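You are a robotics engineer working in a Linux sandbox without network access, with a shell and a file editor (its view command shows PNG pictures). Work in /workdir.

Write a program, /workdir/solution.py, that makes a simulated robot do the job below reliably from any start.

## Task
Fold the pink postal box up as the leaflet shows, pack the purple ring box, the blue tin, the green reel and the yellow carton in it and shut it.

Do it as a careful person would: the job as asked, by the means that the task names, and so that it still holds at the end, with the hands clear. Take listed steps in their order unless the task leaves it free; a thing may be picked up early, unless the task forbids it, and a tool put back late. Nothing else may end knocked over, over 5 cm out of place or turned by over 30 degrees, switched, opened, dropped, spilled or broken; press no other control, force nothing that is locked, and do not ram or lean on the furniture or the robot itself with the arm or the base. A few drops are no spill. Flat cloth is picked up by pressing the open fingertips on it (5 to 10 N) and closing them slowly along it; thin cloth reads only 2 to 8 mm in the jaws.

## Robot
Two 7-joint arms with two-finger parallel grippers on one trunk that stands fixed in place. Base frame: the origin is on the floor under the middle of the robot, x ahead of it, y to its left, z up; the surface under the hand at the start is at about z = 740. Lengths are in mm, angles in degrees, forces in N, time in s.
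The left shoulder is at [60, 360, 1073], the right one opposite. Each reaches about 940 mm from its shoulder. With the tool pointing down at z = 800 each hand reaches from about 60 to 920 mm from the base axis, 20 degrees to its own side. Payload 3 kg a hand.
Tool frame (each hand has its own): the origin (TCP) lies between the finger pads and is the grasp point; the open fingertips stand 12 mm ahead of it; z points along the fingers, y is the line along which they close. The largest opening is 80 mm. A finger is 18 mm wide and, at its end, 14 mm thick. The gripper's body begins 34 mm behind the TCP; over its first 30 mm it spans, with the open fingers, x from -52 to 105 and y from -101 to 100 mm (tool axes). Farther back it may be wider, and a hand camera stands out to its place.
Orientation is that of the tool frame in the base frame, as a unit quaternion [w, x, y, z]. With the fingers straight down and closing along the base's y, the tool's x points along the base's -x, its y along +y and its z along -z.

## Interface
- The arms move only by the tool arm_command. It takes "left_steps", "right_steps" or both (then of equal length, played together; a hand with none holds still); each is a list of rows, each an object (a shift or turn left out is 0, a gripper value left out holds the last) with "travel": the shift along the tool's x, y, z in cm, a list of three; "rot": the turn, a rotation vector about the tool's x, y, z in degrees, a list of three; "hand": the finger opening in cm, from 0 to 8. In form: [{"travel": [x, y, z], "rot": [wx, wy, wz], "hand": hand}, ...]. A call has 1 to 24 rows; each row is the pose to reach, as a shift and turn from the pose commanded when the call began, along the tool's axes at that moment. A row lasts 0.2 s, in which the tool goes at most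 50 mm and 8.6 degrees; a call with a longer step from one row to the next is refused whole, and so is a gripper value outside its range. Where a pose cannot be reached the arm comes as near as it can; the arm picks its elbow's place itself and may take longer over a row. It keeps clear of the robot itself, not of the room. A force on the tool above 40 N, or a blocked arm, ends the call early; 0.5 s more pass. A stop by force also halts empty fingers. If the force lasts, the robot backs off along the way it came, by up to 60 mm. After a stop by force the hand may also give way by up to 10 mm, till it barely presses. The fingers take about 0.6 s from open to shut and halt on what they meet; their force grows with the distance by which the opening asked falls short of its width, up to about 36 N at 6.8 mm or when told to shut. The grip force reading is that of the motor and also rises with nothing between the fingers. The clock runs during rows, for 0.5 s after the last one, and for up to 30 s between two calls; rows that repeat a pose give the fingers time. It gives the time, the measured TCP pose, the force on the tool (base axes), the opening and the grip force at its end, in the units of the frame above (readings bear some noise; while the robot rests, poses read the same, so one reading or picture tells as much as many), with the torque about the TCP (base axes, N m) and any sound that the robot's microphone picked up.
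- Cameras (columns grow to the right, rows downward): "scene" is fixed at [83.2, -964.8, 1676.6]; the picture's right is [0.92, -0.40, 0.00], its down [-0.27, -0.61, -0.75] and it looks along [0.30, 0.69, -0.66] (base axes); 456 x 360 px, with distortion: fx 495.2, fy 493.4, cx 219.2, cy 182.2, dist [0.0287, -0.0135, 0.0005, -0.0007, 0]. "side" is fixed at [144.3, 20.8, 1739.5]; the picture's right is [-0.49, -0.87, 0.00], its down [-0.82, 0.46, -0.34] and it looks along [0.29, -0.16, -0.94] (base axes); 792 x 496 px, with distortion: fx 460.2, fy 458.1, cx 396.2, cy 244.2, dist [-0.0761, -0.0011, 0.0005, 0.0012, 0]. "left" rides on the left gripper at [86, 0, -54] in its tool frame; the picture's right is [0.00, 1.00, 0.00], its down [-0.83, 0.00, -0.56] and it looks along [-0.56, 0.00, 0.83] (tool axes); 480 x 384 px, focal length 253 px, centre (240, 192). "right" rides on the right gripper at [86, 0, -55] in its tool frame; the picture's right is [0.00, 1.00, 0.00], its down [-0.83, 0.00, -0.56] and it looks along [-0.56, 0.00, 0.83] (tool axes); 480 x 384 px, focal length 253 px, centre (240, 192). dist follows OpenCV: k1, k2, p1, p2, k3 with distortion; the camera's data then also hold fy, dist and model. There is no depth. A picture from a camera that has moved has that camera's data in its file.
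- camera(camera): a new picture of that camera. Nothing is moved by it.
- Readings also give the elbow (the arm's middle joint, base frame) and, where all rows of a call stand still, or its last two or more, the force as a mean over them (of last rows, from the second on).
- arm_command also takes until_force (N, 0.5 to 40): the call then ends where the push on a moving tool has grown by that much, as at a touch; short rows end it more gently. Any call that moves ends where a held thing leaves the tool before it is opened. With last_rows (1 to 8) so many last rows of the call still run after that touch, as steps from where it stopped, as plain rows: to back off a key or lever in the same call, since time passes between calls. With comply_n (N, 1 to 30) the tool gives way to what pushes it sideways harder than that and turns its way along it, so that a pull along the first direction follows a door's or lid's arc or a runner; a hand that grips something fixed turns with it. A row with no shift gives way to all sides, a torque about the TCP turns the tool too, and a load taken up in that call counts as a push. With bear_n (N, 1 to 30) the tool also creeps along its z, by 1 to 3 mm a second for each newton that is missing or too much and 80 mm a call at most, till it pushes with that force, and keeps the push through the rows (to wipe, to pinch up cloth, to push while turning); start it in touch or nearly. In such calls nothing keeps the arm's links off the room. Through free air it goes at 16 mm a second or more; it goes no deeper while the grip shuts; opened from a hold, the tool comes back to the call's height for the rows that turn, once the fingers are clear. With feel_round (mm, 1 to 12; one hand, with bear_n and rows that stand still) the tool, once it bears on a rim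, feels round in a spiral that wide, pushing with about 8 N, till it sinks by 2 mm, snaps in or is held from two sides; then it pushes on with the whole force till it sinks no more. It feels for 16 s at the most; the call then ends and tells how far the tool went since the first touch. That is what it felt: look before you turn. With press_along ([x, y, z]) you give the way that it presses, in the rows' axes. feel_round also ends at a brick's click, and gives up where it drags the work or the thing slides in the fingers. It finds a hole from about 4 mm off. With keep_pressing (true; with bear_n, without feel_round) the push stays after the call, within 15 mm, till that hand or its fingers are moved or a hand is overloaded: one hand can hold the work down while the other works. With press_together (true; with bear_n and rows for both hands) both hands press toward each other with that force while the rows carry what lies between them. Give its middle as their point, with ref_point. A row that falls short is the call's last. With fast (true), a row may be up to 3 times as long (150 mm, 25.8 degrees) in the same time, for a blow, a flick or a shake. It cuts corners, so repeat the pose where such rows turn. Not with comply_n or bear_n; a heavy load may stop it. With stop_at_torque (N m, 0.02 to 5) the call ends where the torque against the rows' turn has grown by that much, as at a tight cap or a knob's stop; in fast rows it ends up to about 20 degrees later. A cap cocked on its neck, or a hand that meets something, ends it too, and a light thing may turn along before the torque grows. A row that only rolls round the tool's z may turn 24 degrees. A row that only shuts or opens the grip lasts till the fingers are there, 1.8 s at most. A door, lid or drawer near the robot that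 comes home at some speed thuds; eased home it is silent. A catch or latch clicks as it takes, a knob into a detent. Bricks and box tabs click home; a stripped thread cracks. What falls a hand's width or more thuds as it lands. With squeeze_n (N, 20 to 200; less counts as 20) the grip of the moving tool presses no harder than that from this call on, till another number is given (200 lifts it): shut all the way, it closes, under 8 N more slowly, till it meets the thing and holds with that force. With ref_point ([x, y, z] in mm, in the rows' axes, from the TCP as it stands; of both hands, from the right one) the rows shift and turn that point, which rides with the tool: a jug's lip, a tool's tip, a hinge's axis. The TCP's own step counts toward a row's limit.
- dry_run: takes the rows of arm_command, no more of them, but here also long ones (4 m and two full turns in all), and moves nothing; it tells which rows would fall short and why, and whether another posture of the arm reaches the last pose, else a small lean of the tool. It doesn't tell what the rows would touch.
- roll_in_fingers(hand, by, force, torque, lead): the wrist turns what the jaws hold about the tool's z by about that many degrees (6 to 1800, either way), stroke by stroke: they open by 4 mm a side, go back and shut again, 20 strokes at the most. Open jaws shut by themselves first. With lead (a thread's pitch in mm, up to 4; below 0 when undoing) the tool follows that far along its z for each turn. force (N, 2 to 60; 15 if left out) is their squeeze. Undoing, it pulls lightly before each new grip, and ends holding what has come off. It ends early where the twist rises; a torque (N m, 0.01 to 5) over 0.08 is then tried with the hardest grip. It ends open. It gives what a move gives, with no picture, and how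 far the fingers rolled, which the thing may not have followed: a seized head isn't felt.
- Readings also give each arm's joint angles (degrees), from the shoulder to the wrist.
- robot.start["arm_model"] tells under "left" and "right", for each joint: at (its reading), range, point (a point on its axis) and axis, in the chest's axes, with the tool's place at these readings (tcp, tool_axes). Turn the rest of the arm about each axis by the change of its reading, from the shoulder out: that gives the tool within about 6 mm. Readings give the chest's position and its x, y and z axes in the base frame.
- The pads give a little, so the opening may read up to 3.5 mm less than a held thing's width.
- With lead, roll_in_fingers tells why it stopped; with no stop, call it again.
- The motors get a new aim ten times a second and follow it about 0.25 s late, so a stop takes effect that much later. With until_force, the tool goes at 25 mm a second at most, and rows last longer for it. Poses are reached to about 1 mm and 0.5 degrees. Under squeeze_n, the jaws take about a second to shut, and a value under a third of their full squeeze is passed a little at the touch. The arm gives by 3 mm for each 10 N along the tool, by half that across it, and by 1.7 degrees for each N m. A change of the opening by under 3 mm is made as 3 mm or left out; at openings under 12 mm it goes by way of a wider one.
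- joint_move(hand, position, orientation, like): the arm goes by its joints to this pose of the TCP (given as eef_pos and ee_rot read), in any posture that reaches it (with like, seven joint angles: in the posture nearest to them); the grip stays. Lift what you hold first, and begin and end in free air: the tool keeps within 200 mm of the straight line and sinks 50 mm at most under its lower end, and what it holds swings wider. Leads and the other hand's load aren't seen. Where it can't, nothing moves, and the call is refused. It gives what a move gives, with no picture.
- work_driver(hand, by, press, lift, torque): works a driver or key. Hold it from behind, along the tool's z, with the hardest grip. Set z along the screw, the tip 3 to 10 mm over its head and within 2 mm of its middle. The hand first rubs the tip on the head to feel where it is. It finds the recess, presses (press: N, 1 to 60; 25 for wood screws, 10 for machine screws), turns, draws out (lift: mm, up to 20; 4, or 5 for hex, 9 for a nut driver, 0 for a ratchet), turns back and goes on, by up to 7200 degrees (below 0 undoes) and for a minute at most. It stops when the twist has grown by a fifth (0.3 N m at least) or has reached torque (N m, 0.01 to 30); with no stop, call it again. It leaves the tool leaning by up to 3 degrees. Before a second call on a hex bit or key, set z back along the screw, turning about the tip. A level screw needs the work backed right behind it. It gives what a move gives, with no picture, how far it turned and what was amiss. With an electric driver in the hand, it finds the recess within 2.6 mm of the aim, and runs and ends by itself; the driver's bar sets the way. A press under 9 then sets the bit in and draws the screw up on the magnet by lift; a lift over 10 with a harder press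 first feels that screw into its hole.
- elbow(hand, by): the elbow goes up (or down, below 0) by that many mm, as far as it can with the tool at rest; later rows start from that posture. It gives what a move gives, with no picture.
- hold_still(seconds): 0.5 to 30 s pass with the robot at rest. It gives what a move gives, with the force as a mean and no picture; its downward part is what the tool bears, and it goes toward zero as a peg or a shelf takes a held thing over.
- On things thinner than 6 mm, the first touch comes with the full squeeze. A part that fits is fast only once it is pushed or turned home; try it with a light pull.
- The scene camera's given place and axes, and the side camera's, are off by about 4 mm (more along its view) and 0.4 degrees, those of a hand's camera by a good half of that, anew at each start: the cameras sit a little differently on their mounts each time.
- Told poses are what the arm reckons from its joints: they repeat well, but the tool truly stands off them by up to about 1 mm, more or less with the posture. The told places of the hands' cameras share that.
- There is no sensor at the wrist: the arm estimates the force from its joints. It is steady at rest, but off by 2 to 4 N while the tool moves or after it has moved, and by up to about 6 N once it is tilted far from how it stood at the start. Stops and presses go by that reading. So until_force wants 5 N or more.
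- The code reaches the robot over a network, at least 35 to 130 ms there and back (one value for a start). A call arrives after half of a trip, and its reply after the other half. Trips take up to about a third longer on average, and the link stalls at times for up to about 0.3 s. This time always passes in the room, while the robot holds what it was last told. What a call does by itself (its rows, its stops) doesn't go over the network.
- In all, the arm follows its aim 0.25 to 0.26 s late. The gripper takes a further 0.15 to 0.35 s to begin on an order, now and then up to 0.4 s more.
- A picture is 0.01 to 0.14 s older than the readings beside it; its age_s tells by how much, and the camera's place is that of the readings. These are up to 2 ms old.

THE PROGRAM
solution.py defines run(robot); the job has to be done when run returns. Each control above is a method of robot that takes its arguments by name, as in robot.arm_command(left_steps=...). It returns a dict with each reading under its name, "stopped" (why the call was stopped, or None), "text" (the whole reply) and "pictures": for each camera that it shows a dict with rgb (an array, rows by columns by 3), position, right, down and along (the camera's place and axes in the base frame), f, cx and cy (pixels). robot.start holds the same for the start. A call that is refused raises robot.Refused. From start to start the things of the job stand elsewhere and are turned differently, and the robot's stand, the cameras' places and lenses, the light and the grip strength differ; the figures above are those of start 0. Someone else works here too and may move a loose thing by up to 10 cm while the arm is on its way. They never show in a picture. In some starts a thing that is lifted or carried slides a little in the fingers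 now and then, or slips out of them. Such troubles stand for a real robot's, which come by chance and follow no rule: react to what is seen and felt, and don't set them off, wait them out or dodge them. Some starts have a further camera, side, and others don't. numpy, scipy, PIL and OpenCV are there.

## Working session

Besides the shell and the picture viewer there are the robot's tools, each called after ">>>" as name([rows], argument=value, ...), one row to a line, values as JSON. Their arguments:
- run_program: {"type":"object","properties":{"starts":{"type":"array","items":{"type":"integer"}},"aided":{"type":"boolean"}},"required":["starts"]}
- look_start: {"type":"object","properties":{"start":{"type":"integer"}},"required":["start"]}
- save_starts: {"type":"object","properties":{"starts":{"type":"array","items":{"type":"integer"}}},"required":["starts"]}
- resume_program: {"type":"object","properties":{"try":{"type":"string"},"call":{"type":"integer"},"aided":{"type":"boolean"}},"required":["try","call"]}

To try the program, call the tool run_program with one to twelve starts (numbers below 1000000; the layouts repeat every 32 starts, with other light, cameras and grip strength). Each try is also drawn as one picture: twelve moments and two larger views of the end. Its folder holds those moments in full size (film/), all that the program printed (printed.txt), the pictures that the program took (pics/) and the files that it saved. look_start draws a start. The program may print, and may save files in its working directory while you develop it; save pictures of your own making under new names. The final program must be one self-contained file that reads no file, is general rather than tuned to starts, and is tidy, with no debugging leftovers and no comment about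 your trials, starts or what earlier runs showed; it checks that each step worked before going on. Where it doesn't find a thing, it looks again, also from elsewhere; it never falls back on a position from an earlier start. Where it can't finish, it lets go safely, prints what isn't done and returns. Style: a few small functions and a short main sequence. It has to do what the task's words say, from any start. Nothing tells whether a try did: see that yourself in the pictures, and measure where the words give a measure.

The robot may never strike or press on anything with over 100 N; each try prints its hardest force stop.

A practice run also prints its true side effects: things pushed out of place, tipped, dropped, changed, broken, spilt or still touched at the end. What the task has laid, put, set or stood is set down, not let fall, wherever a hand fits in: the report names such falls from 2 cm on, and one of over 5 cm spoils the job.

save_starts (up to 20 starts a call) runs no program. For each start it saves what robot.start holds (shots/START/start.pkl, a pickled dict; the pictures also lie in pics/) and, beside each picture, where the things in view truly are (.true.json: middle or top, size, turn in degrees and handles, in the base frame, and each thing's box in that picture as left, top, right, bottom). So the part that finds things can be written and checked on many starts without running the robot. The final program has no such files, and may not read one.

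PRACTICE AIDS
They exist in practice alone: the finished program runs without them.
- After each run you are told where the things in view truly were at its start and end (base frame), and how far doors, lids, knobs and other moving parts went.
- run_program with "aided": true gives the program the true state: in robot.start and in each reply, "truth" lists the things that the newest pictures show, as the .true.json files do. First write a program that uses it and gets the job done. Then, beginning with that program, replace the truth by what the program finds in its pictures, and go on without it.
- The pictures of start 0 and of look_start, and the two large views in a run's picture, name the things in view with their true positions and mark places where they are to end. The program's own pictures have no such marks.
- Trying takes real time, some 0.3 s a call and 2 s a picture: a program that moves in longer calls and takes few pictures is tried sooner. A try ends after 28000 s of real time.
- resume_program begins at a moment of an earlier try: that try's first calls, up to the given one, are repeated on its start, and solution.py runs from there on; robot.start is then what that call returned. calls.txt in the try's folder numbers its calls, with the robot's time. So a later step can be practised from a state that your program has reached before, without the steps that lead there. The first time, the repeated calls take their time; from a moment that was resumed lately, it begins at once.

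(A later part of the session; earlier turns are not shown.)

```bash
cd /workdir; ls; ls src dev; wc -l src/*.py solution.py
```

```text
dev
pics
runs
shots
solution.py
src
start0
summ.py
dev:
build.sh
cam.py
data.py
exp.py
fake.py
fk.py
jl.py
last.sh
lib0.py
mk.sh
mk2.sh
mont.py
ortho.py
outline.py
res.sh
shut.txt
spy.sh
stage.py
ti.py
tv.py
v.py
wall.py
whole.txt

src:
a_motion.py
b_sight.py
c_fold.py
d_pack.py
e_job.py
t_aided.py
t_spy.py
   188 src/a_motion.py
   300 src/b_sight.py
   276 src/c_fold.py
    95 src/d_pack.py
   157 src/e_job.py
   112 src/t_aided.py
    66 src/t_spy.py
  1082 solution.py
  2276 total
```

```bash
cd /workdir; cat src/a_motion.py src/b_sight.py
```

```text
"""Folds the pink postal box as its leaflet shows, packs the four things in it and shuts it.

Box axes: origin on the table under the middle of the base, x to the box's right, y toward the lid, z up.
Lengths are in mm, angles in degrees.
"""
import re
from collections import namedtuple
from contextlib import suppress

import cv2
import numpy as np
from scipy.optimize import least_squares
from scipy.spatial.transform import Rotation

TABLE = 740.0
DEPTH = 460.0                                 # free depth of the table, from its edge to the leaflet
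MIDDLE = -40.0                                # y of the line on which the box is worked
SAFE = 185.0                                  # fingertip height that clears the open lid
HAND = {-1: 'left', 1: 'right'}               # the hand on each x side of a box that faces the robot
TIP = (0, 0, 12)                              # tool points: the middle of the fingertips,
TOE, HEEL = (9, 0, 12), (-9, 0, 12)           # and their edges toward and away from the camera
X, Y, Z = np.eye(3)
Thing = namedtuple('Thing', 'hue size corner slot')
THINGS = {'ring box': Thing(275, (42, 42, 30), 5, (-36, -23)),
          'tin': Thing(225, (45, 45, 23), 22.5, (-36, 25)),
          'reel': Thing(135, (44, 44, 20), 22, (36, 24)),
          'carton': Thing(50, (50, 36, 22), 1, (36, -23))}
Way = namedtuple('Way', 'p R grip speed', defaults=(None, None))


class Trouble(Exception):
    """A step went otherwise than planned."""


# ---------------------------------------------------------------- poses and moves

def turn(axis, degrees):
    return Rotation.from_rotvec(np.radians(degrees) * np.asarray(axis, float)).as_matrix()


def wrap(degrees, period=360.0):
    return (degrees + period / 2) % period - period / 2


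def polar(degrees):
    return np.array([np.cos(np.radians(degrees)), np.sin(np.radians(degrees))])


def attitude(heading, lean=0, roll=0):
    """Fingers down, camera toward heading, the hand leaning toward its camera."""
    return turn(Z, heading - 180) @ np.diag([-1.0, 1.0, -1.0]) @ turn(Y, -lean) @ turn(X, roll)


class Frame:
    """Axes that lie on the table."""

    def __init__(self, x, y, yaw=0.0):
        self.origin, self.yaw, self.R = np.array([x, y, TABLE]), yaw, turn(Z, yaw)

    def at(self, x, y, z=0.0):
        return self.origin + self.R @ [x, y, z]

    def sub(self, x, y, yaw=0.0):
        return Frame(*self.at(x, y)[:2], self.yaw + yaw)

    def pose(self, point, heading, lean=0, roll=0, part=TIP, grip=None, speed=None):
        """The pose that puts a point of the tool at a point of this frame."""
        R = self.R @ attitude(heading, lean, roll)
        return Way(self.at(*point) - R @ part, R, grip, speed)

    def swung(self, way, y, degrees, **changes):
        """A pose turned about the line along x that lies on the table at y; above 0 the front rises."""
        hinge, R = self.at(0, y, 1.5), turn(-self.R[:, 0], degrees)
        return way._replace(p=hinge + R @ (way.p - hinge), R=R @ way.R, **changes)


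def shifted(way, by, **changes):
    return way._replace(p=way.p + by, **changes)


class Arms:
    """Plays lists of poses on one or both arms."""

    def __init__(self, robot):
        self.robot, self.reply, self.clicks = robot, robot.start, 0
        self.aim = {hand: self.measured(hand) for hand in HAND.values()}

    def measured(self, hand):
        w, x, y, z = self.reply[hand + '_ee_rot']
        return Way(np.array(self.reply[hand + '_eef_pos'], float), Rotation.from_quat([x, y, z, w]).as_matrix())

    def opening(self, hand):
        return self.reply[hand + '_opening']

    def rows(self, ways):
        """Cuts the ways into rows that are short enough, the hands keeping in step."""
        rows, last = [], self.aim
        for goals in ways:
            spins = {h: Rotation.from_matrix(last[h].R.T @ w.R).as_rotvec() for h, w in goals.items()}
            count = max(max(np.linalg.norm(w.p - last[h].p) / (w.speed or 45), np.linalg.norm(spins[h]) / np.radians(8))
                        for h, w in goals.items())
            count = max(1, int(np.ceil(count - 1e-6)))
            rows += [{h: w._replace(p=last[h].p + (w.p - last[h].p) * k, R=last[h].R @ turn(spins[h], np.degrees(k)))
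                      for h, w in goals.items()} for k in np.arange(1, count + 1) / count]
            last = goals
        return rows

    def step(self, hand, way):
        p, R = self.aim[hand][:2]
        step = {'travel': ((way.p - p) @ R / 10).tolist(),
                'rot': np.degrees(Rotation.from_matrix(R.T @ way.R).as_rotvec()).tolist()}
        return step if way.grip is None else {**step, 'hand': float(np.clip(way.grip, 0, 80)) / 10}

    def move(self, left=(), right=(), loose=False, **options):
        """Returns whether it ended at a touch. With loose, what is in the jaws may give way."""
        lists = {h: w for h, w in (('left', left), ('right', right)) if len(w)}
        todo = [{h: w[min(i, len(w) - 1)] for h, w in lists.items()} for i in range(max(len(left), len(right)))]
        while todo:
            todo = self.rows(todo)
            rows, todo = todo[:24], todo[24:]
            steps = {h + '_steps': [self.step(h, row[h]) for row in rows] for h in lists}
            self.reply = self.robot.arm_command(**steps, **options)
            self.clicks += self.reply['text'].count('click')
            stop, short = self.reply['stopped'], 'out of reach' in self.reply['text']
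            for h in lists:
                self.aim[h] = self.measured(h) if stop or short else Way(*rows[-1][h][:2])
            if stop and loose and 'left the tool' in stop:
                todo = rows[min(int(re.search(r'row (\d+)', stop).group(1)), len(rows) - 1):] + todo
            elif stop and 'until_force' in options and 'left the tool' not in stop:
                return True
            elif stop:
                raise Trouble(stop)
            elif short and max(np.linalg.norm(self.aim[h].p - rows[-1][h].p) for h in lists) > 4:
                raise Trouble('a pose is out of reach')
        return False

    def grip(self, hand, opening, **options):
        self.move(**{hand: [self.aim[hand]._replace(grip=opening)] * 2}, loose=True, **options)
        return self.opening(hand)

    def wait(self, seconds):
        self.reply = self.robot.hold_still(seconds=seconds)

    def straighten(self, hand):
        """Brings back an elbow that has swung to the side, where it may meet the wall or the other arm."""
        j = self.reply[hand + '_joint angles']
        like = [j[0] + j[2], j[1] * polar(j[2])[0], 0, j[3], 0, j[5], j[6]]
        self.reply = self.robot.joint_move(hand=hand, position=self.reply[hand + '_eef_pos'],
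                                           orientation=self.reply[hand + '_ee_rot'], like=like)
        self.aim[hand] = self.measured(hand)

    def travel(self, height=SAFE, speed=None, **goals):
        """Up, across and down. The wrists turn the way that their range allows, where the hands are far apart."""
        raised = lambda way: shifted(way, Z * max(0, TABLE + height + 12 - way.p[2]), speed=speed)
        for hand in goals:
            if abs(self.reply[hand + '_joint angles'][2]) > 20:
                self.move(**{h: [raised(self.aim[h])] for h in goals})
                self.straighten(hand)
        apart = lambda poses: np.linalg.norm(poses['left'].p[:2] - poses['right'].p[:2])
        closing, ways = apart({**self.aim, **goals}) < apart(self.aim), {}
        for hand, goal in goals.items():
            up, over, middle = raised(self.aim[hand]), raised(goal), 135 if hand == 'left' else 225
            a, b = (wrap(np.degrees(np.arctan2(w.R[1, 1], w.R[0, 1])) + 90 - middle) for w in (up, goal))
            half = attitude(middle + (a + b) / 2) if abs(a - b) > 90 else up.R
            turning = [Way((up if closing else over).p, R, goal.grip, speed) for R in (up.R, half, goal.R)]
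            ways[hand] = [up, *turning, over, goal]
        self.move(**ways)


def aside(side):
    """Where a hand waits while the other one works."""
    return Frame(480, MIDDLE - 310 * side).pose((0, 0, 250), 180 + 30 * side, grip=80)



def let_go(arms, hand, opening=24):
    arms.grip(hand, opening)
    arms.move(**{hand: [shifted(arms.aim[hand], -60 * arms.aim[hand].R[:, 2], speed=15)]})


def withdraw(arms):
    """Sets down what a hand carries, lets go of the box and draws back."""
    for hand in HAND.values():
        opening = arms.opening(hand)
        if opening > 25 and arms.reply[hand + '_gripper_force'] > 12:
            arms.move(**{hand: [shifted(arms.aim[hand], Z * (TABLE + 12 - arms.aim[hand].p[2]), speed=5)]}, until_force=7)
        if arms.aim[hand].p[2] < TABLE + SAFE:
            let_go(arms, hand, max(opening + 9, 24) if opening > 1 else 0)


# ---------------------------------------------------------------- seeing

def mirrored(half):
    return half + [(-x, y) for x, y in half[::-1]]


def blank_panels():
    """Each panel of the flat blank: its parent, a point on its hinge, the way it extends from there, its outline."""
    panels = {
        'base': (None, (0, 66.5), -Y, mirrored([(96.5, -66.5), (96.5, 66.5)])),
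        'back': (None, (0, 66.5), Y, mirrored([(95, 66.5), (95, 109.5)])),
        'lid': ('back', (0, 109.5), Y, mirrored([(93, 109.5), (93, 233)])),
        'flap': ('lid', (0, 233), Y, mirrored([(87.5, 233), (76, 268)])),
        'front': ('base', (0, -66.5), -Y, mirrored([(95, -110), (95, -66.5)])),
        'top': ('front', (0, -110), -Y, mirrored([(94, -118), (94, -108.5)])),
        'inner': ('top', (0, -116.5), -Y, mirrored([(38, -158), (38, -161), (70, -161), (70, -158), (91, -158), (93.5, -116.5)]))}
    for s, name in HAND.items():
        for part, (parent, (x, y), way, outline) in {
                'side': ('base', (96.5, 0), s * X, [(96.5, -63.5), (139.5, -63.5), (139.5, 63.5), (96.5, 63.5)]),
                'front ear': (name + ' side', (0, -63.5), -Y, [(99, -63.5), (99, -119.5), (128.5, -119.5), (138, -99), (138, -63.5)]),
                'back ear': (name + ' side', (0, 63.5), Y, [(99, 63.5), (138, 63.5), (138, 93.5), (128.5, 113.5), (99, 113.5)]),
                'wing': ('lid', (92, 0), s * X, [(92, 115), (111, 125.5), (127.5, 153), (127.5, 213), (92, 226.5)])}.items():
            panels[f'{name} {part}'] = parent, (s * x, y), way, [(s * x, y) for x, y in outline]
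    return {name: Panel(parent, np.array([*hinge, 0]), np.cross(way, Z), np.c_[outline, np.zeros(len(outline))])
            for name, (parent, hinge, way, outline) in panels.items()}


Panel = namedtuple('Panel', 'parent hinge axis outline')
PANELS = blank_panels()
FLAT = dict.fromkeys(PANELS, 0.0)
PLACE = {'x': 9, 'y': 9, 'yaw': 9}              # how far a fit may take the box
OWN_FINGERS = [np.array([(s * x + 240, y) for x, y in ((92, 257), (150, 257), (240, 335), (240, 384), (150, 384), (92, 325))])
               for s in (-1, 1)]
CELL = 2.0                                    # size of a cell of the table map
MAP = np.stack(np.meshgrid(np.arange(150, 1050, CELL), np.arange(-650, 650, CELL), TABLE), -1)[:, :, 0]


def frame_of(box):
    return Frame(box['x'], box['y'], box['yaw'])


def faces(box, eye):
    """For each panel of a box (place, yaw and hinge angles), the outline of the face that an eye sees."""
    frame = frame_of(box)
    poses, outlines = {None: (frame.R, frame.at(0, 0, 1.5))}, []
    for name, panel in PANELS.items():
        R, p = poses[panel.parent]
        folded = R @ turn(panel.axis, box[name])
        poses[name] = R, p = folded, p + (R - folded) @ panel.hinge
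        outlines.append(panel.outline @ R.T + p + 1.5 * R[:, 2] * np.sign((eye - p) @ R[:, 2]))
    return outlines


class View:
    """A hand camera's picture. The mount holds how far the camera is shifted and turned from its told place."""

    def __init__(self, picture, mount):
        self.told = np.array(picture['position']), np.array([picture[k] for k in ('right', 'down', 'along')])
        self.mount, self.f, self.centre = mount, picture['f'], (picture['cx'], picture['cy'])
        rgb = np.asarray(picture['rgb'], np.float32)
        pale = (rgb.min(2) > 0.8 * rgb.max(2)) & (rgb.min(2) > 90) & (rgb.max(2) < 250)
        self.rgb = rgb / np.median(rgb[pale], 0) if pale.any() else rgb / 255
        self.pink = self.rgb[..., 0] - self.rgb[..., 1]
        self.clear = cv2.fillPoly(np.ones(rgb.shape[:2], np.float32), OWN_FINGERS, 0)
        self.hue, self.saturation, self.value = cv2.split(cv2.cvtColor(cv2.blur(self.rgb, (2, 2)), cv2.COLOR_RGB2HSV))
        self.card = (self.saturation > 0.1) & (abs(wrap(self.hue - 350)) < 35) & (self.value > 0.15)

    @property
    def eye(self):
        return self.told[0] + self.mount[:3] @ self.told[1]

    def project(self, points):
        local = (points - self.eye) @ (turn(self.mount[3:], 1) @ self.told[1]).T
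        return local[..., :2] / np.maximum(local[..., 2:], 1) * self.f + self.centre

    def ground(self, pixels):
        """Where the rays through pixels meet the table."""
        rays = np.insert((pixels - self.centre) / self.f, 2, 1, -1) @ turn(self.mount[3:], 1) @ self.told[1]
        return self.eye + rays * (TABLE - self.eye[2]) / np.minimum(rays[..., 2:], -1e-3)

    def sample(self, image, pixels):
        return cv2.remap(image.astype(np.float32), pixels.astype(np.float32), None, cv2.INTER_LINEAR)

    def on_table(self, image):
        return self.sample(image * self.clear, self.project(MAP))

    def shade(self, box):
        """The box's outline as this camera sees it against the table, in cells of the map."""
        eye = self.eye
        return [((eye + (face - eye) * (TABLE - eye[2]) / np.minimum(face[:, 2:] - eye[2], -1)) - MAP[0, 0])[:, :2] / CELL
                for face in faces(box, eye)]


def filled(outlines, shape, origin=(0, 0)):
    mask = np.zeros(shape, np.float32)
    for outline in outlines:
        cv2.fillPoly(mask, [np.round((outline - origin) * 8).astype(np.int32)], 1, shift=3)
    return mask


def card_map(view, edge):
    """The table map: 1 where card shows, -1 where none does, 0 where it is hidden or the leaflet may stand."""
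    return view.on_table(2.0 * view.card - 1) * (MAP[..., 0] < edge + DEPTH)


def locate(views, maps, box, spins):
    """The place and yaw at which the box covers the most card and the least else."""
    options = []
    for spin in spins:
        trial = {**box, 'yaw': box['yaw'] + spin}
        origin = (frame_of(trial).origin - MAP[0, 0])[:2] / CELL - 170
        score = sum(cv2.filter2D(card, -1, filled(view.shade(trial), (341, 341), origin), borderType=cv2.BORDER_CONSTANT)
                    for view, card in zip(views, maps))
        x, y, _ = MAP.reshape(-1, 3)[score.argmax()]
        options.append((score.max(), {**trial, 'x': x, 'y': y}))
    return max(options, key=lambda option: option[0])[1]


def cover(views, maps, box):
    return sum((card * filled(view.shade(box), card.shape)).sum() for view, card in zip(views, maps))


def rim_points(view, box, reach):
    """Points on the box's outer outline, and where the card's edge really shows next to each of them."""
    outlines = [view.project(face) for face in faces(box, view.eye)]
    body, rows, first = filled(outlines, view.pink.shape), [], 0
    for outline in outlines:
        outside = -np.sign(cv2.contourArea(outline.astype(np.float32), True))
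        for i, (a, b) in enumerate(zip(outline, np.roll(outline, -1, 0))):
            length = np.linalg.norm(b - a)
            rows += [(first + i, first + (i + 1) % len(outline), k, *(a + k * (b - a)), *(outside * (b - a)[::-1] * (-1, 1) / length))
                     for k in np.arange(2, min(length, 900) - 1.9, 3) / length]
        first += len(outline)
    rows = np.array(rows)
    steps = np.arange(-reach - 2, reach + 2.1, 0.5)
    across = rows[:, None, 3:5] + steps[:, None] * rows[:, None, 5:]
    on_rim = (view.sample(view.clear, across).min(1) > 0.99) & (view.sample(body, across)[:, (steps > 1.9) & (steps < 4.1)].max(1) < 0.01)
    rows, profile = rows[on_rim], view.sample(view.pink, across)[on_rim]
    inner, outer = profile[:, :-8] + profile[:, 2:-6], profile[:, 8:] + profile[:, 6:-2]
    best, each = (inner - 2 * abs(outer)).argmax(1)[:, None], np.arange(len(rows))[:, None]
    window = profile[each, best + np.arange(9)]
    fall = np.maximum(window[:, :-1] - window[:, 1:], 0) ** 2
    offset = (fall * (steps[best + np.arange(8)] + 0.25)).sum(1) / (fall.sum(1) + 1e-9)
    found = ((inner - 2 * abs(outer))[each, best][:, 0] > 0.08)
    rows[:, 3:5] += offset[:, None] * rows[:, 5:]
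    return rows[found], len(rows)


def rim_errors(view, box, rows):
    corners, k = view.project(np.vstack(faces(box, view.eye))), rows[:, 2:3]
    points = corners[rows[:, 0].astype(int)] * (1 - k) + corners[rows[:, 1].astype(int)] * k
    return ((points - rows[:, 3:5]) * rows[:, 5:]).sum(1)


def refine(views, box, leeway, mounts=()):
    """Fits the box's outline to the card's edges; also returns the share of the outline that lies on them."""
    start = values = np.r_[[box[key] for key in leeway], np.zeros(6 * len(mounts))]
    spread = np.r_[list(leeway.values()), [2.5, 2.5, 2.5, 0.25, 0.25, 0.25] * len(mounts)]

    def state(values):
        for mount, part in zip(mounts, values[len(leeway):].reshape(-1, 6)):
            mount[:] = part
        return {**box, **dict(zip(leeway, values))}

    for reach in (9, 6, 4, 3, 3):
        rims = [rim_points(view, state(values), reach) for view in views]
        errors = lambda v: np.concatenate([rim_errors(view, state(v), rows) for view, (rows, _) in zip(views, rims)])
        error = errors(values)
        slope = np.array([(errors(values + step) - error) / 0.01 for step in 0.01 * np.eye(len(values))])
        change = np.zeros(len(values))
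        for _ in range(5):
            weighted = slope / (1 + ((error + change @ slope) / (reach / 4)) ** 2)
            change = -np.linalg.solve(weighted @ slope.T + np.diag(spread ** -2.0), weighted @ error + (values - start) / spread ** 2)
        values = values + change
    return state(values), (abs(error + change @ slope) < 1.5).sum() / max(sum(count for _, count in rims), 200)


def fit_box(views, box, free, edge, spins):
    """The box that best explains the pictures, with the free hinges tried at every angle, and how well it does."""
    maps, expected = [card_map(view, edge) for view in views], box
    for _ in range(2):
        box = locate(views, maps, box, spins)
        box, spins = refine(views, box, PLACE)[0], (-3, 0, 3)
        for name in free:
            box = max(({**box, name: angle} for angle in (box[name], expected[name], *range(0, 121, 6))),
                      key=lambda trial: cover(views, maps, trial) - 2 * abs(trial[name] - expected[name]))
    return refine(views, box, {**PLACE, **dict.fromkeys(free, 5)})


def front_edge(views):
    """The x at which the pale table begins."""
    shown = sum(view.on_table(view.value) for view in views) / (sum(view.on_table(1.0) for view in views) + 1e-6)
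    profile = np.median(shown[abs(MAP[:, 0, 1]) < 380], 0)[:200]
    return MAP[0, 6 + np.argmax(profile[8:] - profile[:-8] + profile[8:]), 0]


def fit_thing(view, thing, pixels):
    """The place at which a thing's outline matches that of a blob, and the misfit in mm."""
    (*size, height), ways = thing.size, polar(np.arange(5, 360, 10))
    foot = np.sign(ways.T) * (np.array(size) / 2 - thing.corner) + thing.corner * ways.T
    corners = np.vstack([np.insert(foot, 2, z, 1) for z in (0, height)])
    middle, reach = view.ground(pixels.mean(0)), (pixels @ ways).max(0)
    middle += (view.eye - middle) * 0.7 * height / (view.eye[2] - TABLE)

    def errors(values):
        place = Frame(*values[:3])
        return np.r_[(view.project(corners @ place.R.T + place.origin) @ ways).max(0) + values[3] - reach, 3 * values[3]]
    fit = min((least_squares(errors, [*middle[:2], yaw, 0], loss='soft_l1') for yaw in range(0, 180, 45)), key=lambda f: f.cost)
    return Frame(*fit.x[:3]), np.sqrt(np.mean(fit.fun ** 2) + 0.1) * np.linalg.norm(middle - view.eye) / view.f


def find_thing(view, name, edge):
    """The places in a picture at which a thing may stand, each with its misfit."""
    thing, (x, y, _) = THINGS[name], view.ground(np.indices(view.hue.shape)[::-1].T.astype(float)).T
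    within = (x > edge + 4) & (x < edge + DEPTH) & (abs(y) < 560) & (view.clear > 0) & ~view.card
    coloured = within & (abs(wrap(view.hue - thing.hue)) < 22) & (view.saturation > 0.2) & (view.value > 0.2)
    dark = within & (view.value < 0.55 * cv2.blur(view.value, (61, 61)))
    found = []
    for mask in (coloured | dark, coloured, cv2.morphologyEx(coloured.astype(np.uint8), cv2.MORPH_OPEN, np.ones((3, 3)))):
        _, labels = cv2.connectedComponents(cv2.morphologyEx(mask.astype(np.uint8), cv2.MORPH_CLOSE, np.ones((11, 11))))
        for label in 1 + np.flatnonzero(np.bincount(labels[coloured])[1:] > 25):
            pixels = cv2.convexHull(cv2.findNonZero((labels == label).astype(np.uint8)))[:, 0].astype(float)
            found.append(fit_thing(view, thing, pixels))
    return found


class Eyes:
    """Keeps track of the table's edge, the box and the things with the cameras on the hands."""

    def __init__(self, arms):
        self.arms, self.mounts = arms, {hand: np.zeros(6) for hand in HAND.values()}
        self.edge, self.box, self.places = None, None, {}

    @property
    def frame(self):
        return frame_of(self.box)

    @property
    def middle(self):
        corners = np.vstack(faces(self.box, Z))
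        return (corners.min(0) + corners.max(0))[:2] / 2

    def views(self, waiting=None, **poses):
        if waiting and np.linalg.norm(self.arms.aim[HAND[waiting]].p - aside(waiting).p) > 20:
            self.arms.travel(**{HAND[waiting]: aside(waiting)})
        self.arms.travel(**poses)
        return [View(self.arms.robot.camera(camera=hand)['pictures'][hand], self.mounts[hand]) for hand in poses]

    def pair(self, x, y, gap, height, heading, lean):
        """Views from either side of a point."""
        return self.views(**{HAND[s]: Frame(min(x, 720), y - gap * s).pose((0, 0, height), 180 + heading * s, lean, grip=80)
                             for s in HAND})

    def spot(self, views, name):
        """Notes where a thing stands; returns whether the views show it."""
        options = [option for view in views for option in find_thing(view, name, self.edge)]
        place, misfit = min(options, key=lambda option: option[1], default=(None, 99))
        if misfit < 3.5:
            self.places[name] = place
        return misfit < 3.5

    def search(self, names):
        """Looks over the table from one place after another till the things have shown; returns the first views."""
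        first = None
        for where in ((520, 0, 220, 330, 0, -22), (600, 0, 300, 280, 0, -22), (620, 0, 150, 300, 140, -10), (500, 0, 145, 240, 70, 4)):
            views = self.pair(*where)
            first, self.edge = first or views, self.edge or front_edge(views)
            names = [name for name in names if not self.spot(views, name)]
            if not names:
                return first
        raise Trouble('I cannot find the ' + ' and the '.join(names))

    def survey(self):
        views = self.search(THINGS)
        maps = [card_map(view, self.edge) for view in views]
        self.box = locate(views, maps, {**FLAT, 'x': 550, 'y': 0, 'yaw': 0}, range(0, 360, 6))
        self.look()

    def look(self, expected=(), any_yaw=False):
        """Measures the box, and above all the hinges that are expected to have changed."""
        self.box.update(expected)
        free, near, around = [name for name in expected if name in PANELS], (-6, 0, 6), range(0, 360, 6)
        for height, spins, free in ((240, around if any_yaw else near, free), (300, around, free), (240, near, PANELS)):
            views = self.pair(*self.middle - (50, 0), 145, height, 70, 4)
            box, match = fit_box(views, self.box, free, self.edge, spins)
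            if not any(box[name] for name in PANELS):
                box, match = refine(views, box, PLACE, list(self.mounts.values()))
            self.box.update(box if match > 0.75 else {key: box[key] for key in PLACE})
            if match > 0.75:
                return views
        raise Trouble('I cannot make out the box')

    def calibrate(self):
        """Finds how the cameras sit on the hands from views of the flat blank; returns whether they agree."""
        x, y = self.middle
        views = self.pair(x - 60, y, 150, 110, 0, 0) + self.pair(x + 40, y, 150, 260, 140, -10) + self.look()
        self.box, match = refine(views, self.box, PLACE, list(self.mounts.values()))
        return match > 0.85
```

```bash
cd /workdir; cat src/c_fold.py
```

```text
# ---------------------------------------------------------------- folding

def outward(side):
    return 90 - 90 * side


def hold_down(frame, point, heading, lean, grip):
    """Hover pose and way down of open fingertips that hold flat card on the table with about 20 N."""
    hover, *down = (frame.pose((*point, z), heading, lean, part=TOE, grip=grip, speed=v)
                    for z, v in ((90, None), (20, 20), (8, 6), (-6, 3)))
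    return hover, down


def slide(arms, points, frames):
    """Shut fingers press on points of the flat blank and take it through the frames."""
    heading = 180 - wrap(frames[-1].yaw - frames[0].yaw) / 2 - frames[0].yaw
    at = lambda frame, hand, z, speed=None: frame.pose((*points[hand], z), heading, grip=0, speed=speed)
    arms.travel(**{HAND[s]: at(frames[0], HAND[s], 20) if HAND[s] in points else aside(s) for s in HAND})
    arms.move(**{hand: [at(frames[0], hand, 8, 6), at(frames[0], hand, 1, 3)] for hand in points})
    arms.move(**{hand: [at(f, hand, 1, 9) for f in (frames[0], frames[0], *frames, frames[-1])] for hand in points}, bear_n=15)
    arms.move(**{hand: [at(frames[-1], hand, 30, 8)] for hand in points})
    arms.aim.update({hand: arms.measured(hand) for hand in points})


def slide_blank(arms, frame, goal):
    """One stroke toward the goal. To turn the blank both hands press on small panels, which pivot easily."""
    middle, pivot = frame.sub(0, 53), goal.sub(0, 20)
    spin, pivot = wrap(goal.yaw - frame.yaw), Frame(*pivot.origin[:2], frame.yaw)
    if np.linalg.norm(middle.origin - pivot.origin) > 70:
        return slide(arms, {HAND[side_of(middle)]: (0, 53)}, [frame, pivot.sub(0, -53)])
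    strokes = []
    for pair in (((-118, 88), (118, 88)), ((0, -137), (0, 250)), ((-118, -91), (108, 185)), ((118, -91), (-108, 185))):
        for left, right in (pair, pair[::-1]):
            slant = wrap(frame.yaw + np.degrees(np.arctan2(*np.subtract(left, right)[::-1])) - 90)
            part = np.clip(spin, -45 - slant, 45 - slant)
            if abs(slant) < 50:
                strokes.append((abs(spin - part) + abs(slant) / 20, part, {'left': left, 'right': right}))
    _, part, points = min(strokes, key=lambda stroke: stroke[0])
    turned = [pivot.sub(0, 0, a).sub(0, -53) for a in np.linspace(0, part, 2 + int(abs(part) / 5))]
    slide(arms, points, [frame] + turned * int(abs(part) > 10) + [goal] * int(part == spin))


def lift_edge(arms, hand, hinge, length, camera, holder):
    """A finger's flank lifts the flat panel along hinge's x by its edge, then gets under it and raises it further."""
    other = 'left' if hand == 'right' else 'right'
    at = lambda x, z, roll=0, speed=None: hinge.pose((x, 0, z), 90 * camera, 0, -camera * (3 + roll),
                                                     (0, -14 * camera, 12), 0, speed)
    hover, down = holder
    arms.travel(**{hand: at(length + 6.5, 90), other: hover})
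    arms.move(**{hand: [at(length + 6.5, z, speed=v) for z, v in ((20, 20), (5, 8), (-1, 3))], other: down})
    first = [at((length - 6) * polar(a)[0], (length - 3) * polar(a)[1], np.clip(a - 12, 0, 9), 2) for a in range(5, 46, 5)]
    second = [at((length - 5) * polar(a)[0], max(length * polar(a)[1] - 9, 0), speed=3) for a in range(15, 56, 10)]
    arms.move(**{hand: [at(length - 6, -1, speed=3), *first, at(length + 12, 28, 9, 8), at(length + 12, 8, speed=10),
                        at(length + 6.5, 0, speed=4), *second, at(length + 10, 28, speed=8), at(length + 10, 80)]})
    arms.move(**{other: [hover._replace(speed=20)]})


def lift_side(arms, frame, side):
    holder = hold_down(frame, (-50 * side, 0), outward(-side), 17, 80)
    lift_edge(arms, HAND[side], frame.sub(96.5 * side, 0, outward(side)), 43, -side, holder)


def sweep_point(angle, length, radius):
    """Where a fingertip's edge stands, from a hinge, to hold its panel at an angle."""
    c, s = polar(angle)
    if angle <= 90:
        return (length - 4) * c + 1.5 * s, 0, np.clip(length * s - 8, 1.5, radius)
    return radius * c + 1.5 * s, 0, max(1.5 + radius * s - 1.5 * c, 1.5)


def crease(arms, side, holder, finger, length, radius, top, hold):
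    """While the other hand holds the box down, a finger sweeps a lifted panel to top, and lets it spring back."""
    hand, other, (hover, down) = HAND[side], HAND[-side], holder
    sweep = lambda angles, speed: [finger(sweep_point(a, length, radius), a, speed) for a in angles]
    arms.travel(**{hand: finger((length + 10, 0, 70), 0, None), other: hover})
    arms.move(**{hand: [finger((length + 10, 0, z), 0, v) for z, v in ((15, 20), (8, 6), (1.5, 3))], other: down})
    arms.move(**{hand: sweep([15, 25, 35, 45, 60, 75, *np.linspace(90, top, 5)], 5)})
    arms.wait(hold)
    arms.move(**{hand: sweep(np.linspace(top, 50, 6), 10) + [finger((length + 5, 0, 80), 0, 20)]})
    arms.move(**{other: [hover._replace(speed=20)]})


def heel_at(hinge):
    return lambda point, angle, speed: hinge.pose(point, 0, np.interp(angle, (135, 150), (0, 10)), 0, HEEL, 0, speed)


def crease_side(arms, frame, side, top):
    holder = hold_down(frame, (-62 * side, 0), outward(-side), 10, 60)
    crease(arms, side, holder, heel_at(frame.sub(96.5 * side, 0, outward(side))), 43, 30, top, 10)


FINGERS = np.array([(x, s * y, z) for x in (-9, 9) for s in (-1, 1) for y, z in ((14, 0), (23, -34))])


def ear_pose(frame, side, wall, end, angle, clear=0, speed=None):
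    """Shut fingers behind the foot of an ear (end -1 front, 1 back) that is folded by angle on its wall."""
    c, s = polar(np.interp(angle, (0, 60), (wall, 82)))
    up, out, along = np.array([side * c, 0, s]), np.array([side * s, 0, -c]), end * Y
    c, s = polar(angle)
    ear, face = along * c - out * s, out * c + along * s
    heading = outward(side) + side * end * np.interp(angle, (0, 70, 90, 150), (0, 70, 70, 0))
    lean = np.interp(angle, (0, 45, 90, 110), (15, 12, 3, 0))
    flank = max(-FINGERS @ attitude(heading, lean).T @ face)
    point = ((96.5 * side, 63.5 * end, 1.5) + ear * np.interp(angle, (90, 155), (36, 29)) + up * 10
             + face * (1.5 + flank + clear))
    return frame.pose(point, heading, lean, grip=0, speed=speed)


def fold_ears(arms, frame, side, ends, walls):
    """One hand holds the box by the opposite wall; the other folds the ears of a side well past square."""
    hand, at = HAND[side], lambda *pose: ear_pose(frame, side, walls[side], *pose)
    over = lambda end: shifted(at(end, 0, 10), frame.R @ (22 * side, 0, 70))
    arms.travel(**{hand: over(ends[0])})
    pinch_side(arms, frame, -side, 0, 0, walls[-side], splay=12)
    for end in ends:
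        arms.move(**{hand: [over(end), at(end, 0, 10, 20),
                            *(at(end, a, 0, 9) for a in np.linspace(0, 157, 14))]})
        arms.wait(4)
        arms.move(**{hand: [*(at(end, a, 0, 14) for a in np.linspace(157, 80, 5)), shifted(at(end, 80, 3, 30), frame.R @ (40 * side, 0, 60))]})
    let_go(arms, HAND[-side])


def square_sides(arms, frame):
    at = lambda s, x, z, speed=None: frame.pose((s * x, 0, z), outward(s), part=HEEL, grip=0, speed=speed)
    arms.travel(**{HAND[s]: at(s, 122, 25) for s in HAND})
    arms.move(**{HAND[s]: [at(s, 98, 25, 5), at(s, 98, 25), at(s, 122, 25, 10)] for s in HAND})


def pinch_side(arms, frame, side, y, lean, angle=90, tilt=0, splay=0):
    """A hand takes its side wall, which stands at angle; returns the pose in which it holds it, splayed by splay."""
    hand = HAND[side]
    held = frame.pose((side * (96.5 + 18.5 * polar(splay)[1]), y, 20), 90, lean, side * splay)
    out = frame.R[:, 0] * side * 30 * polar(angle + splay)[0]
    down = frame.swung(shifted(held, out), 66.5, tilt, grip=24, speed=15)
    arms.travel(**{hand: shifted(down, -60 * down.R[:, 2], speed=None)})
    arms.move(**{hand: [down, frame.swung(held, 66.5, tilt, speed=5)]})
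    if not 1 < arms.grip(hand, 0, squeeze_n=200) < 5:
        raise Trouble('the side wall is not in the fingers')
    return held


def tip_forward(arms, frame, held):
    """Tips the tray onto its front, so that the table starts the front wall's crease."""
    arms.move(left=[frame.swung(held, -66.5, -a, speed=15) for a in (*range(0, 46, 5), 45, 45, 45, *range(40, -1, -5))])


def astride(frame, outer, inner, z, speed=3):
    return frame.pose((56, (outer + inner) / 2, z), 0, grip=inner - outer, speed=speed)


def sweep_front(arms, frame):
    """The right hand sweeps the lifted front wall up and the inner wall over."""
    sweep = []
    for wall, bend in ((14, 1), (22, 3), (32, 6), (45, 11), (60, 19), (75, 23), (90, 27), (90, 35), (90, 45)):
        total = wall + 2 * bend
        reach = (43.5 * polar(wall) + 6.5 * polar(wall + bend) + np.interp(total, (150, 180), (44.5, 54)) * polar(total)
                 - 14 * polar(max(total, 105)) + 1.5 * polar(total - 90))
        sweep.append(frame.pose((56, -66.5 - reach[0], 1.5 + reach[1]), 0, part=(0, -36, 12), grip=44, speed=6))
    arms.travel(right=shifted(sweep[0], -12 * frame.R[:, 1] + 10 * Z, speed=None))
    arms.move(right=[shifted(sweep[0], -12 * frame.R[:, 1], speed=4)] + sweep)


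def gather_front(arms, frame):
    """The right hand pushes up a front wall that has sprung back with the inner wall bent over."""
    arms.travel(right=astride(frame, -115, -35, 100, None))
    arms.move(right=[astride(frame, *p, 6) for p in ((-115, -35, 28), (-69, 11, 28), (-69, 11, 52), (-72, -23, 52))])


def pinch_front(arms, frame):
    """The right hand brings the inner wall down and pinches it to the front wall."""
    arms.move(right=[astride(frame, *p) for p in ((-73, -23, 46), (-70, -25, 34), (-68, -31, 22), (-68, -38, 15),
                                                  (-68, -44, 11), (-68, -51, 11), (-68, -58, 11))], loose=True)
    for _ in range(3):
        if arms.grip('right', 0, squeeze_n=200) < 10.5:
            return
        arms.grip('right', 15)


def seat_tabs(arms, frame):
    """Both hands bear down on the wall, harder each time, till the tabs click into their slots."""
    top = lambda z, speed=None: frame.pose((-72, -62, z), 180, 12, grip=0, speed=speed)
    pinch = lambda z, grip=None: frame.pose((56, -63, z), 0, grip=grip, speed=3)
    arms.move(left=[top(80)] * 3 + [top(54, 8)])
    before = arms.clicks
    for depth in (35, 32, 30):
        arms.move(left=[top(depth, 2)] * 4, right=[pinch(3, 0)] * 4, loose=True, squeeze_n=20)
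        arms.grip('right', 14)
        arms.move(left=[top(54, 5)], right=[pinch(13)])
        if arms.clicks > before:
            break
        arms.grip('right', 0, squeeze_n=200)
    arms.move(left=[top(70, 8)], right=[pinch(13, 14 if arms.clicks > before else 80)] * 2, loose=True)
    arms.move(right=[pinch(70)._replace(speed=8)])


def carry(arms, frame, goal, held):
    """Slides the tray by its pinched wall until frame lies at goal."""
    spin, ways = wrap(goal.yaw - frame.yaw), []
    for k in np.linspace(0, 1, 2 + int(abs(spin) / 6)):
        R = turn(Z, spin * k)
        origin = frame.origin + (goal.origin - frame.origin) * k
        ways.append(Way(origin + R @ (held.p - frame.origin) + 0.5 * Z, R @ held.R, speed=12))
    arms.move(left=ways + [shifted(ways[-1], -0.5 * Z)])
    return shifted(ways[-1], -0.5 * Z, speed=None)


def crease_back(arms, start, frame):
    """Brings the tray to frame, tips it onto its back wall and leaves it propped up, the lid flat on the table."""
    arms.travel(right=aside(1))
    held = carry(arms, start, frame, pinch_side(arms, start, -1, -15, -np.interp(frame.origin[0], (420, 500), (24, 36))))
    arms.move(left=[frame.swung(held, 66.5, a, speed=15) for a in (*range(0, 81, 8), 86)])
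    arms.wait(1)
    arms.move(left=[frame.swung(held, 66.5, a, speed=15) for a in (80, 72, 64, 56, 48, 44)])
    let_go(arms, 'left')


def lift_flap(arms, frame):
    lift_edge(arms, 'right', frame.sub(52, 233, 90), 35, -1, hold_down(frame, (-55, 172), 180, 18, 80))


def crease_flap(arms, frame, top):
    """The flap is creased short of square: its spring against the inner wall keeps the lid shut."""
    hinge = frame.sub(45, 233, 90)
    pad = lambda point, _, speed: hinge.pose(np.maximum(point, (-99, 0, 4)), 270, 12, 0, (9, -25, 12), 50, speed)
    crease(arms, 1, hold_down(frame, (-45, 155), 180, 18, 30), pad, 35, 22, top, 2)


def lift_wing(arms, frame, side):
    holder = hold_down(frame, (-50 * side, 178), outward(-side), 10, 50)
    lift_edge(arms, HAND[side], frame.sub(92 * side, 183, outward(side)), 36, side, holder)


def crease_wing(arms, frame, side, top):
    holder = hold_down(frame, (-45 * side, 178), outward(-side), 8, 50)
    crease(arms, side, holder, heel_at(frame.sub(92 * side, 183, outward(side))), 36, 24, top, 2)


def stand_tray(arms, frame, tilt):
    """Rocks the propped-up tray back onto its base."""
    arms.travel(right=aside(1))
    held = pinch_side(arms, frame, -1, 0, -np.interp(frame.origin[0], (420, 500), (13, 20)), tilt=tilt)
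    arms.move(left=[frame.swung(held, 66.5, a, speed=10) for a in np.linspace(tilt, 0, 7)])
    let_go(arms, 'left')


# ---------------------------------------------------------------- shutting

def turn_tray(arms, frame, goal):
    arms.travel(right=aside(1))
    carry(arms, frame, goal, pinch_side(arms, frame, -1, 0, -20))
    let_go(arms, 'left')


def lid_pose(frame, angle, speed):
    """One finger on the outside of the lid, swung by angle from lying flat; the other ends up behind the back wall."""
    hinge = (66.5, 1.5) + 43 * polar(min(angle, 90))
    radius = 101 if angle <= 90 else np.interp(angle, (90, 120, 157, 180), (101, 80, 76, 71))
    y, z = hinge + radius * polar(angle) + (1.5 + 7 * abs(polar(angle - 153)[1])) * polar(angle - 90)
    return frame.pose((62, y, z), 180, 0, 27, (0, -45, 12), 76, speed)


def shut_lid(arms, frame, angle):
    """The left hand swings the lid over; the right one keeps the box from sliding, then tucks the flap in."""
    stop = lambda y, z, speed: frame.pose((35, y, z), 270, 43, part=HEEL, grip=80, speed=speed)
    tuck = lambda y, z, speed: frame.pose((118, y, z), 270, 30, part=HEEL, grip=80, speed=speed)
    swing = [lid_pose(frame, a, 10) for a in (angle, *(a for a in (45, 60, 75, 90, 105, 120, 135, 147, 157) if a > angle))]
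    arms.travel(left=shifted(swing[0], 25 * frame.R[:, 1], speed=25), right=stop(-85, 60, None))
    arms.move(right=[stop(-80, 40, 10), stop(-68.5, 40, 3)])
    arms.move(left=swing)
    arms.move(right=[stop(-105, 42, 8), tuck(-105, 50, 15), tuck(-95, 86, 15), tuck(-70, 82, 6), tuck(-45, 68, 3)])
    arms.move(left=[lid_pose(frame, 172, 2)], right=[tuck(-46, 58, 2)])
    arms.move(right=[tuck(-85, 64, 4), tuck(-170, 90, 25)])
    arms.move(left=[lid_pose(frame, a, 2) for a in (178, 182)])
    arms.wait(8)
    arms.move(left=[lid_pose(frame, 177, 2), shifted(lid_pose(frame, 177, 8), frame.R @ (0, 25, 50))])
```

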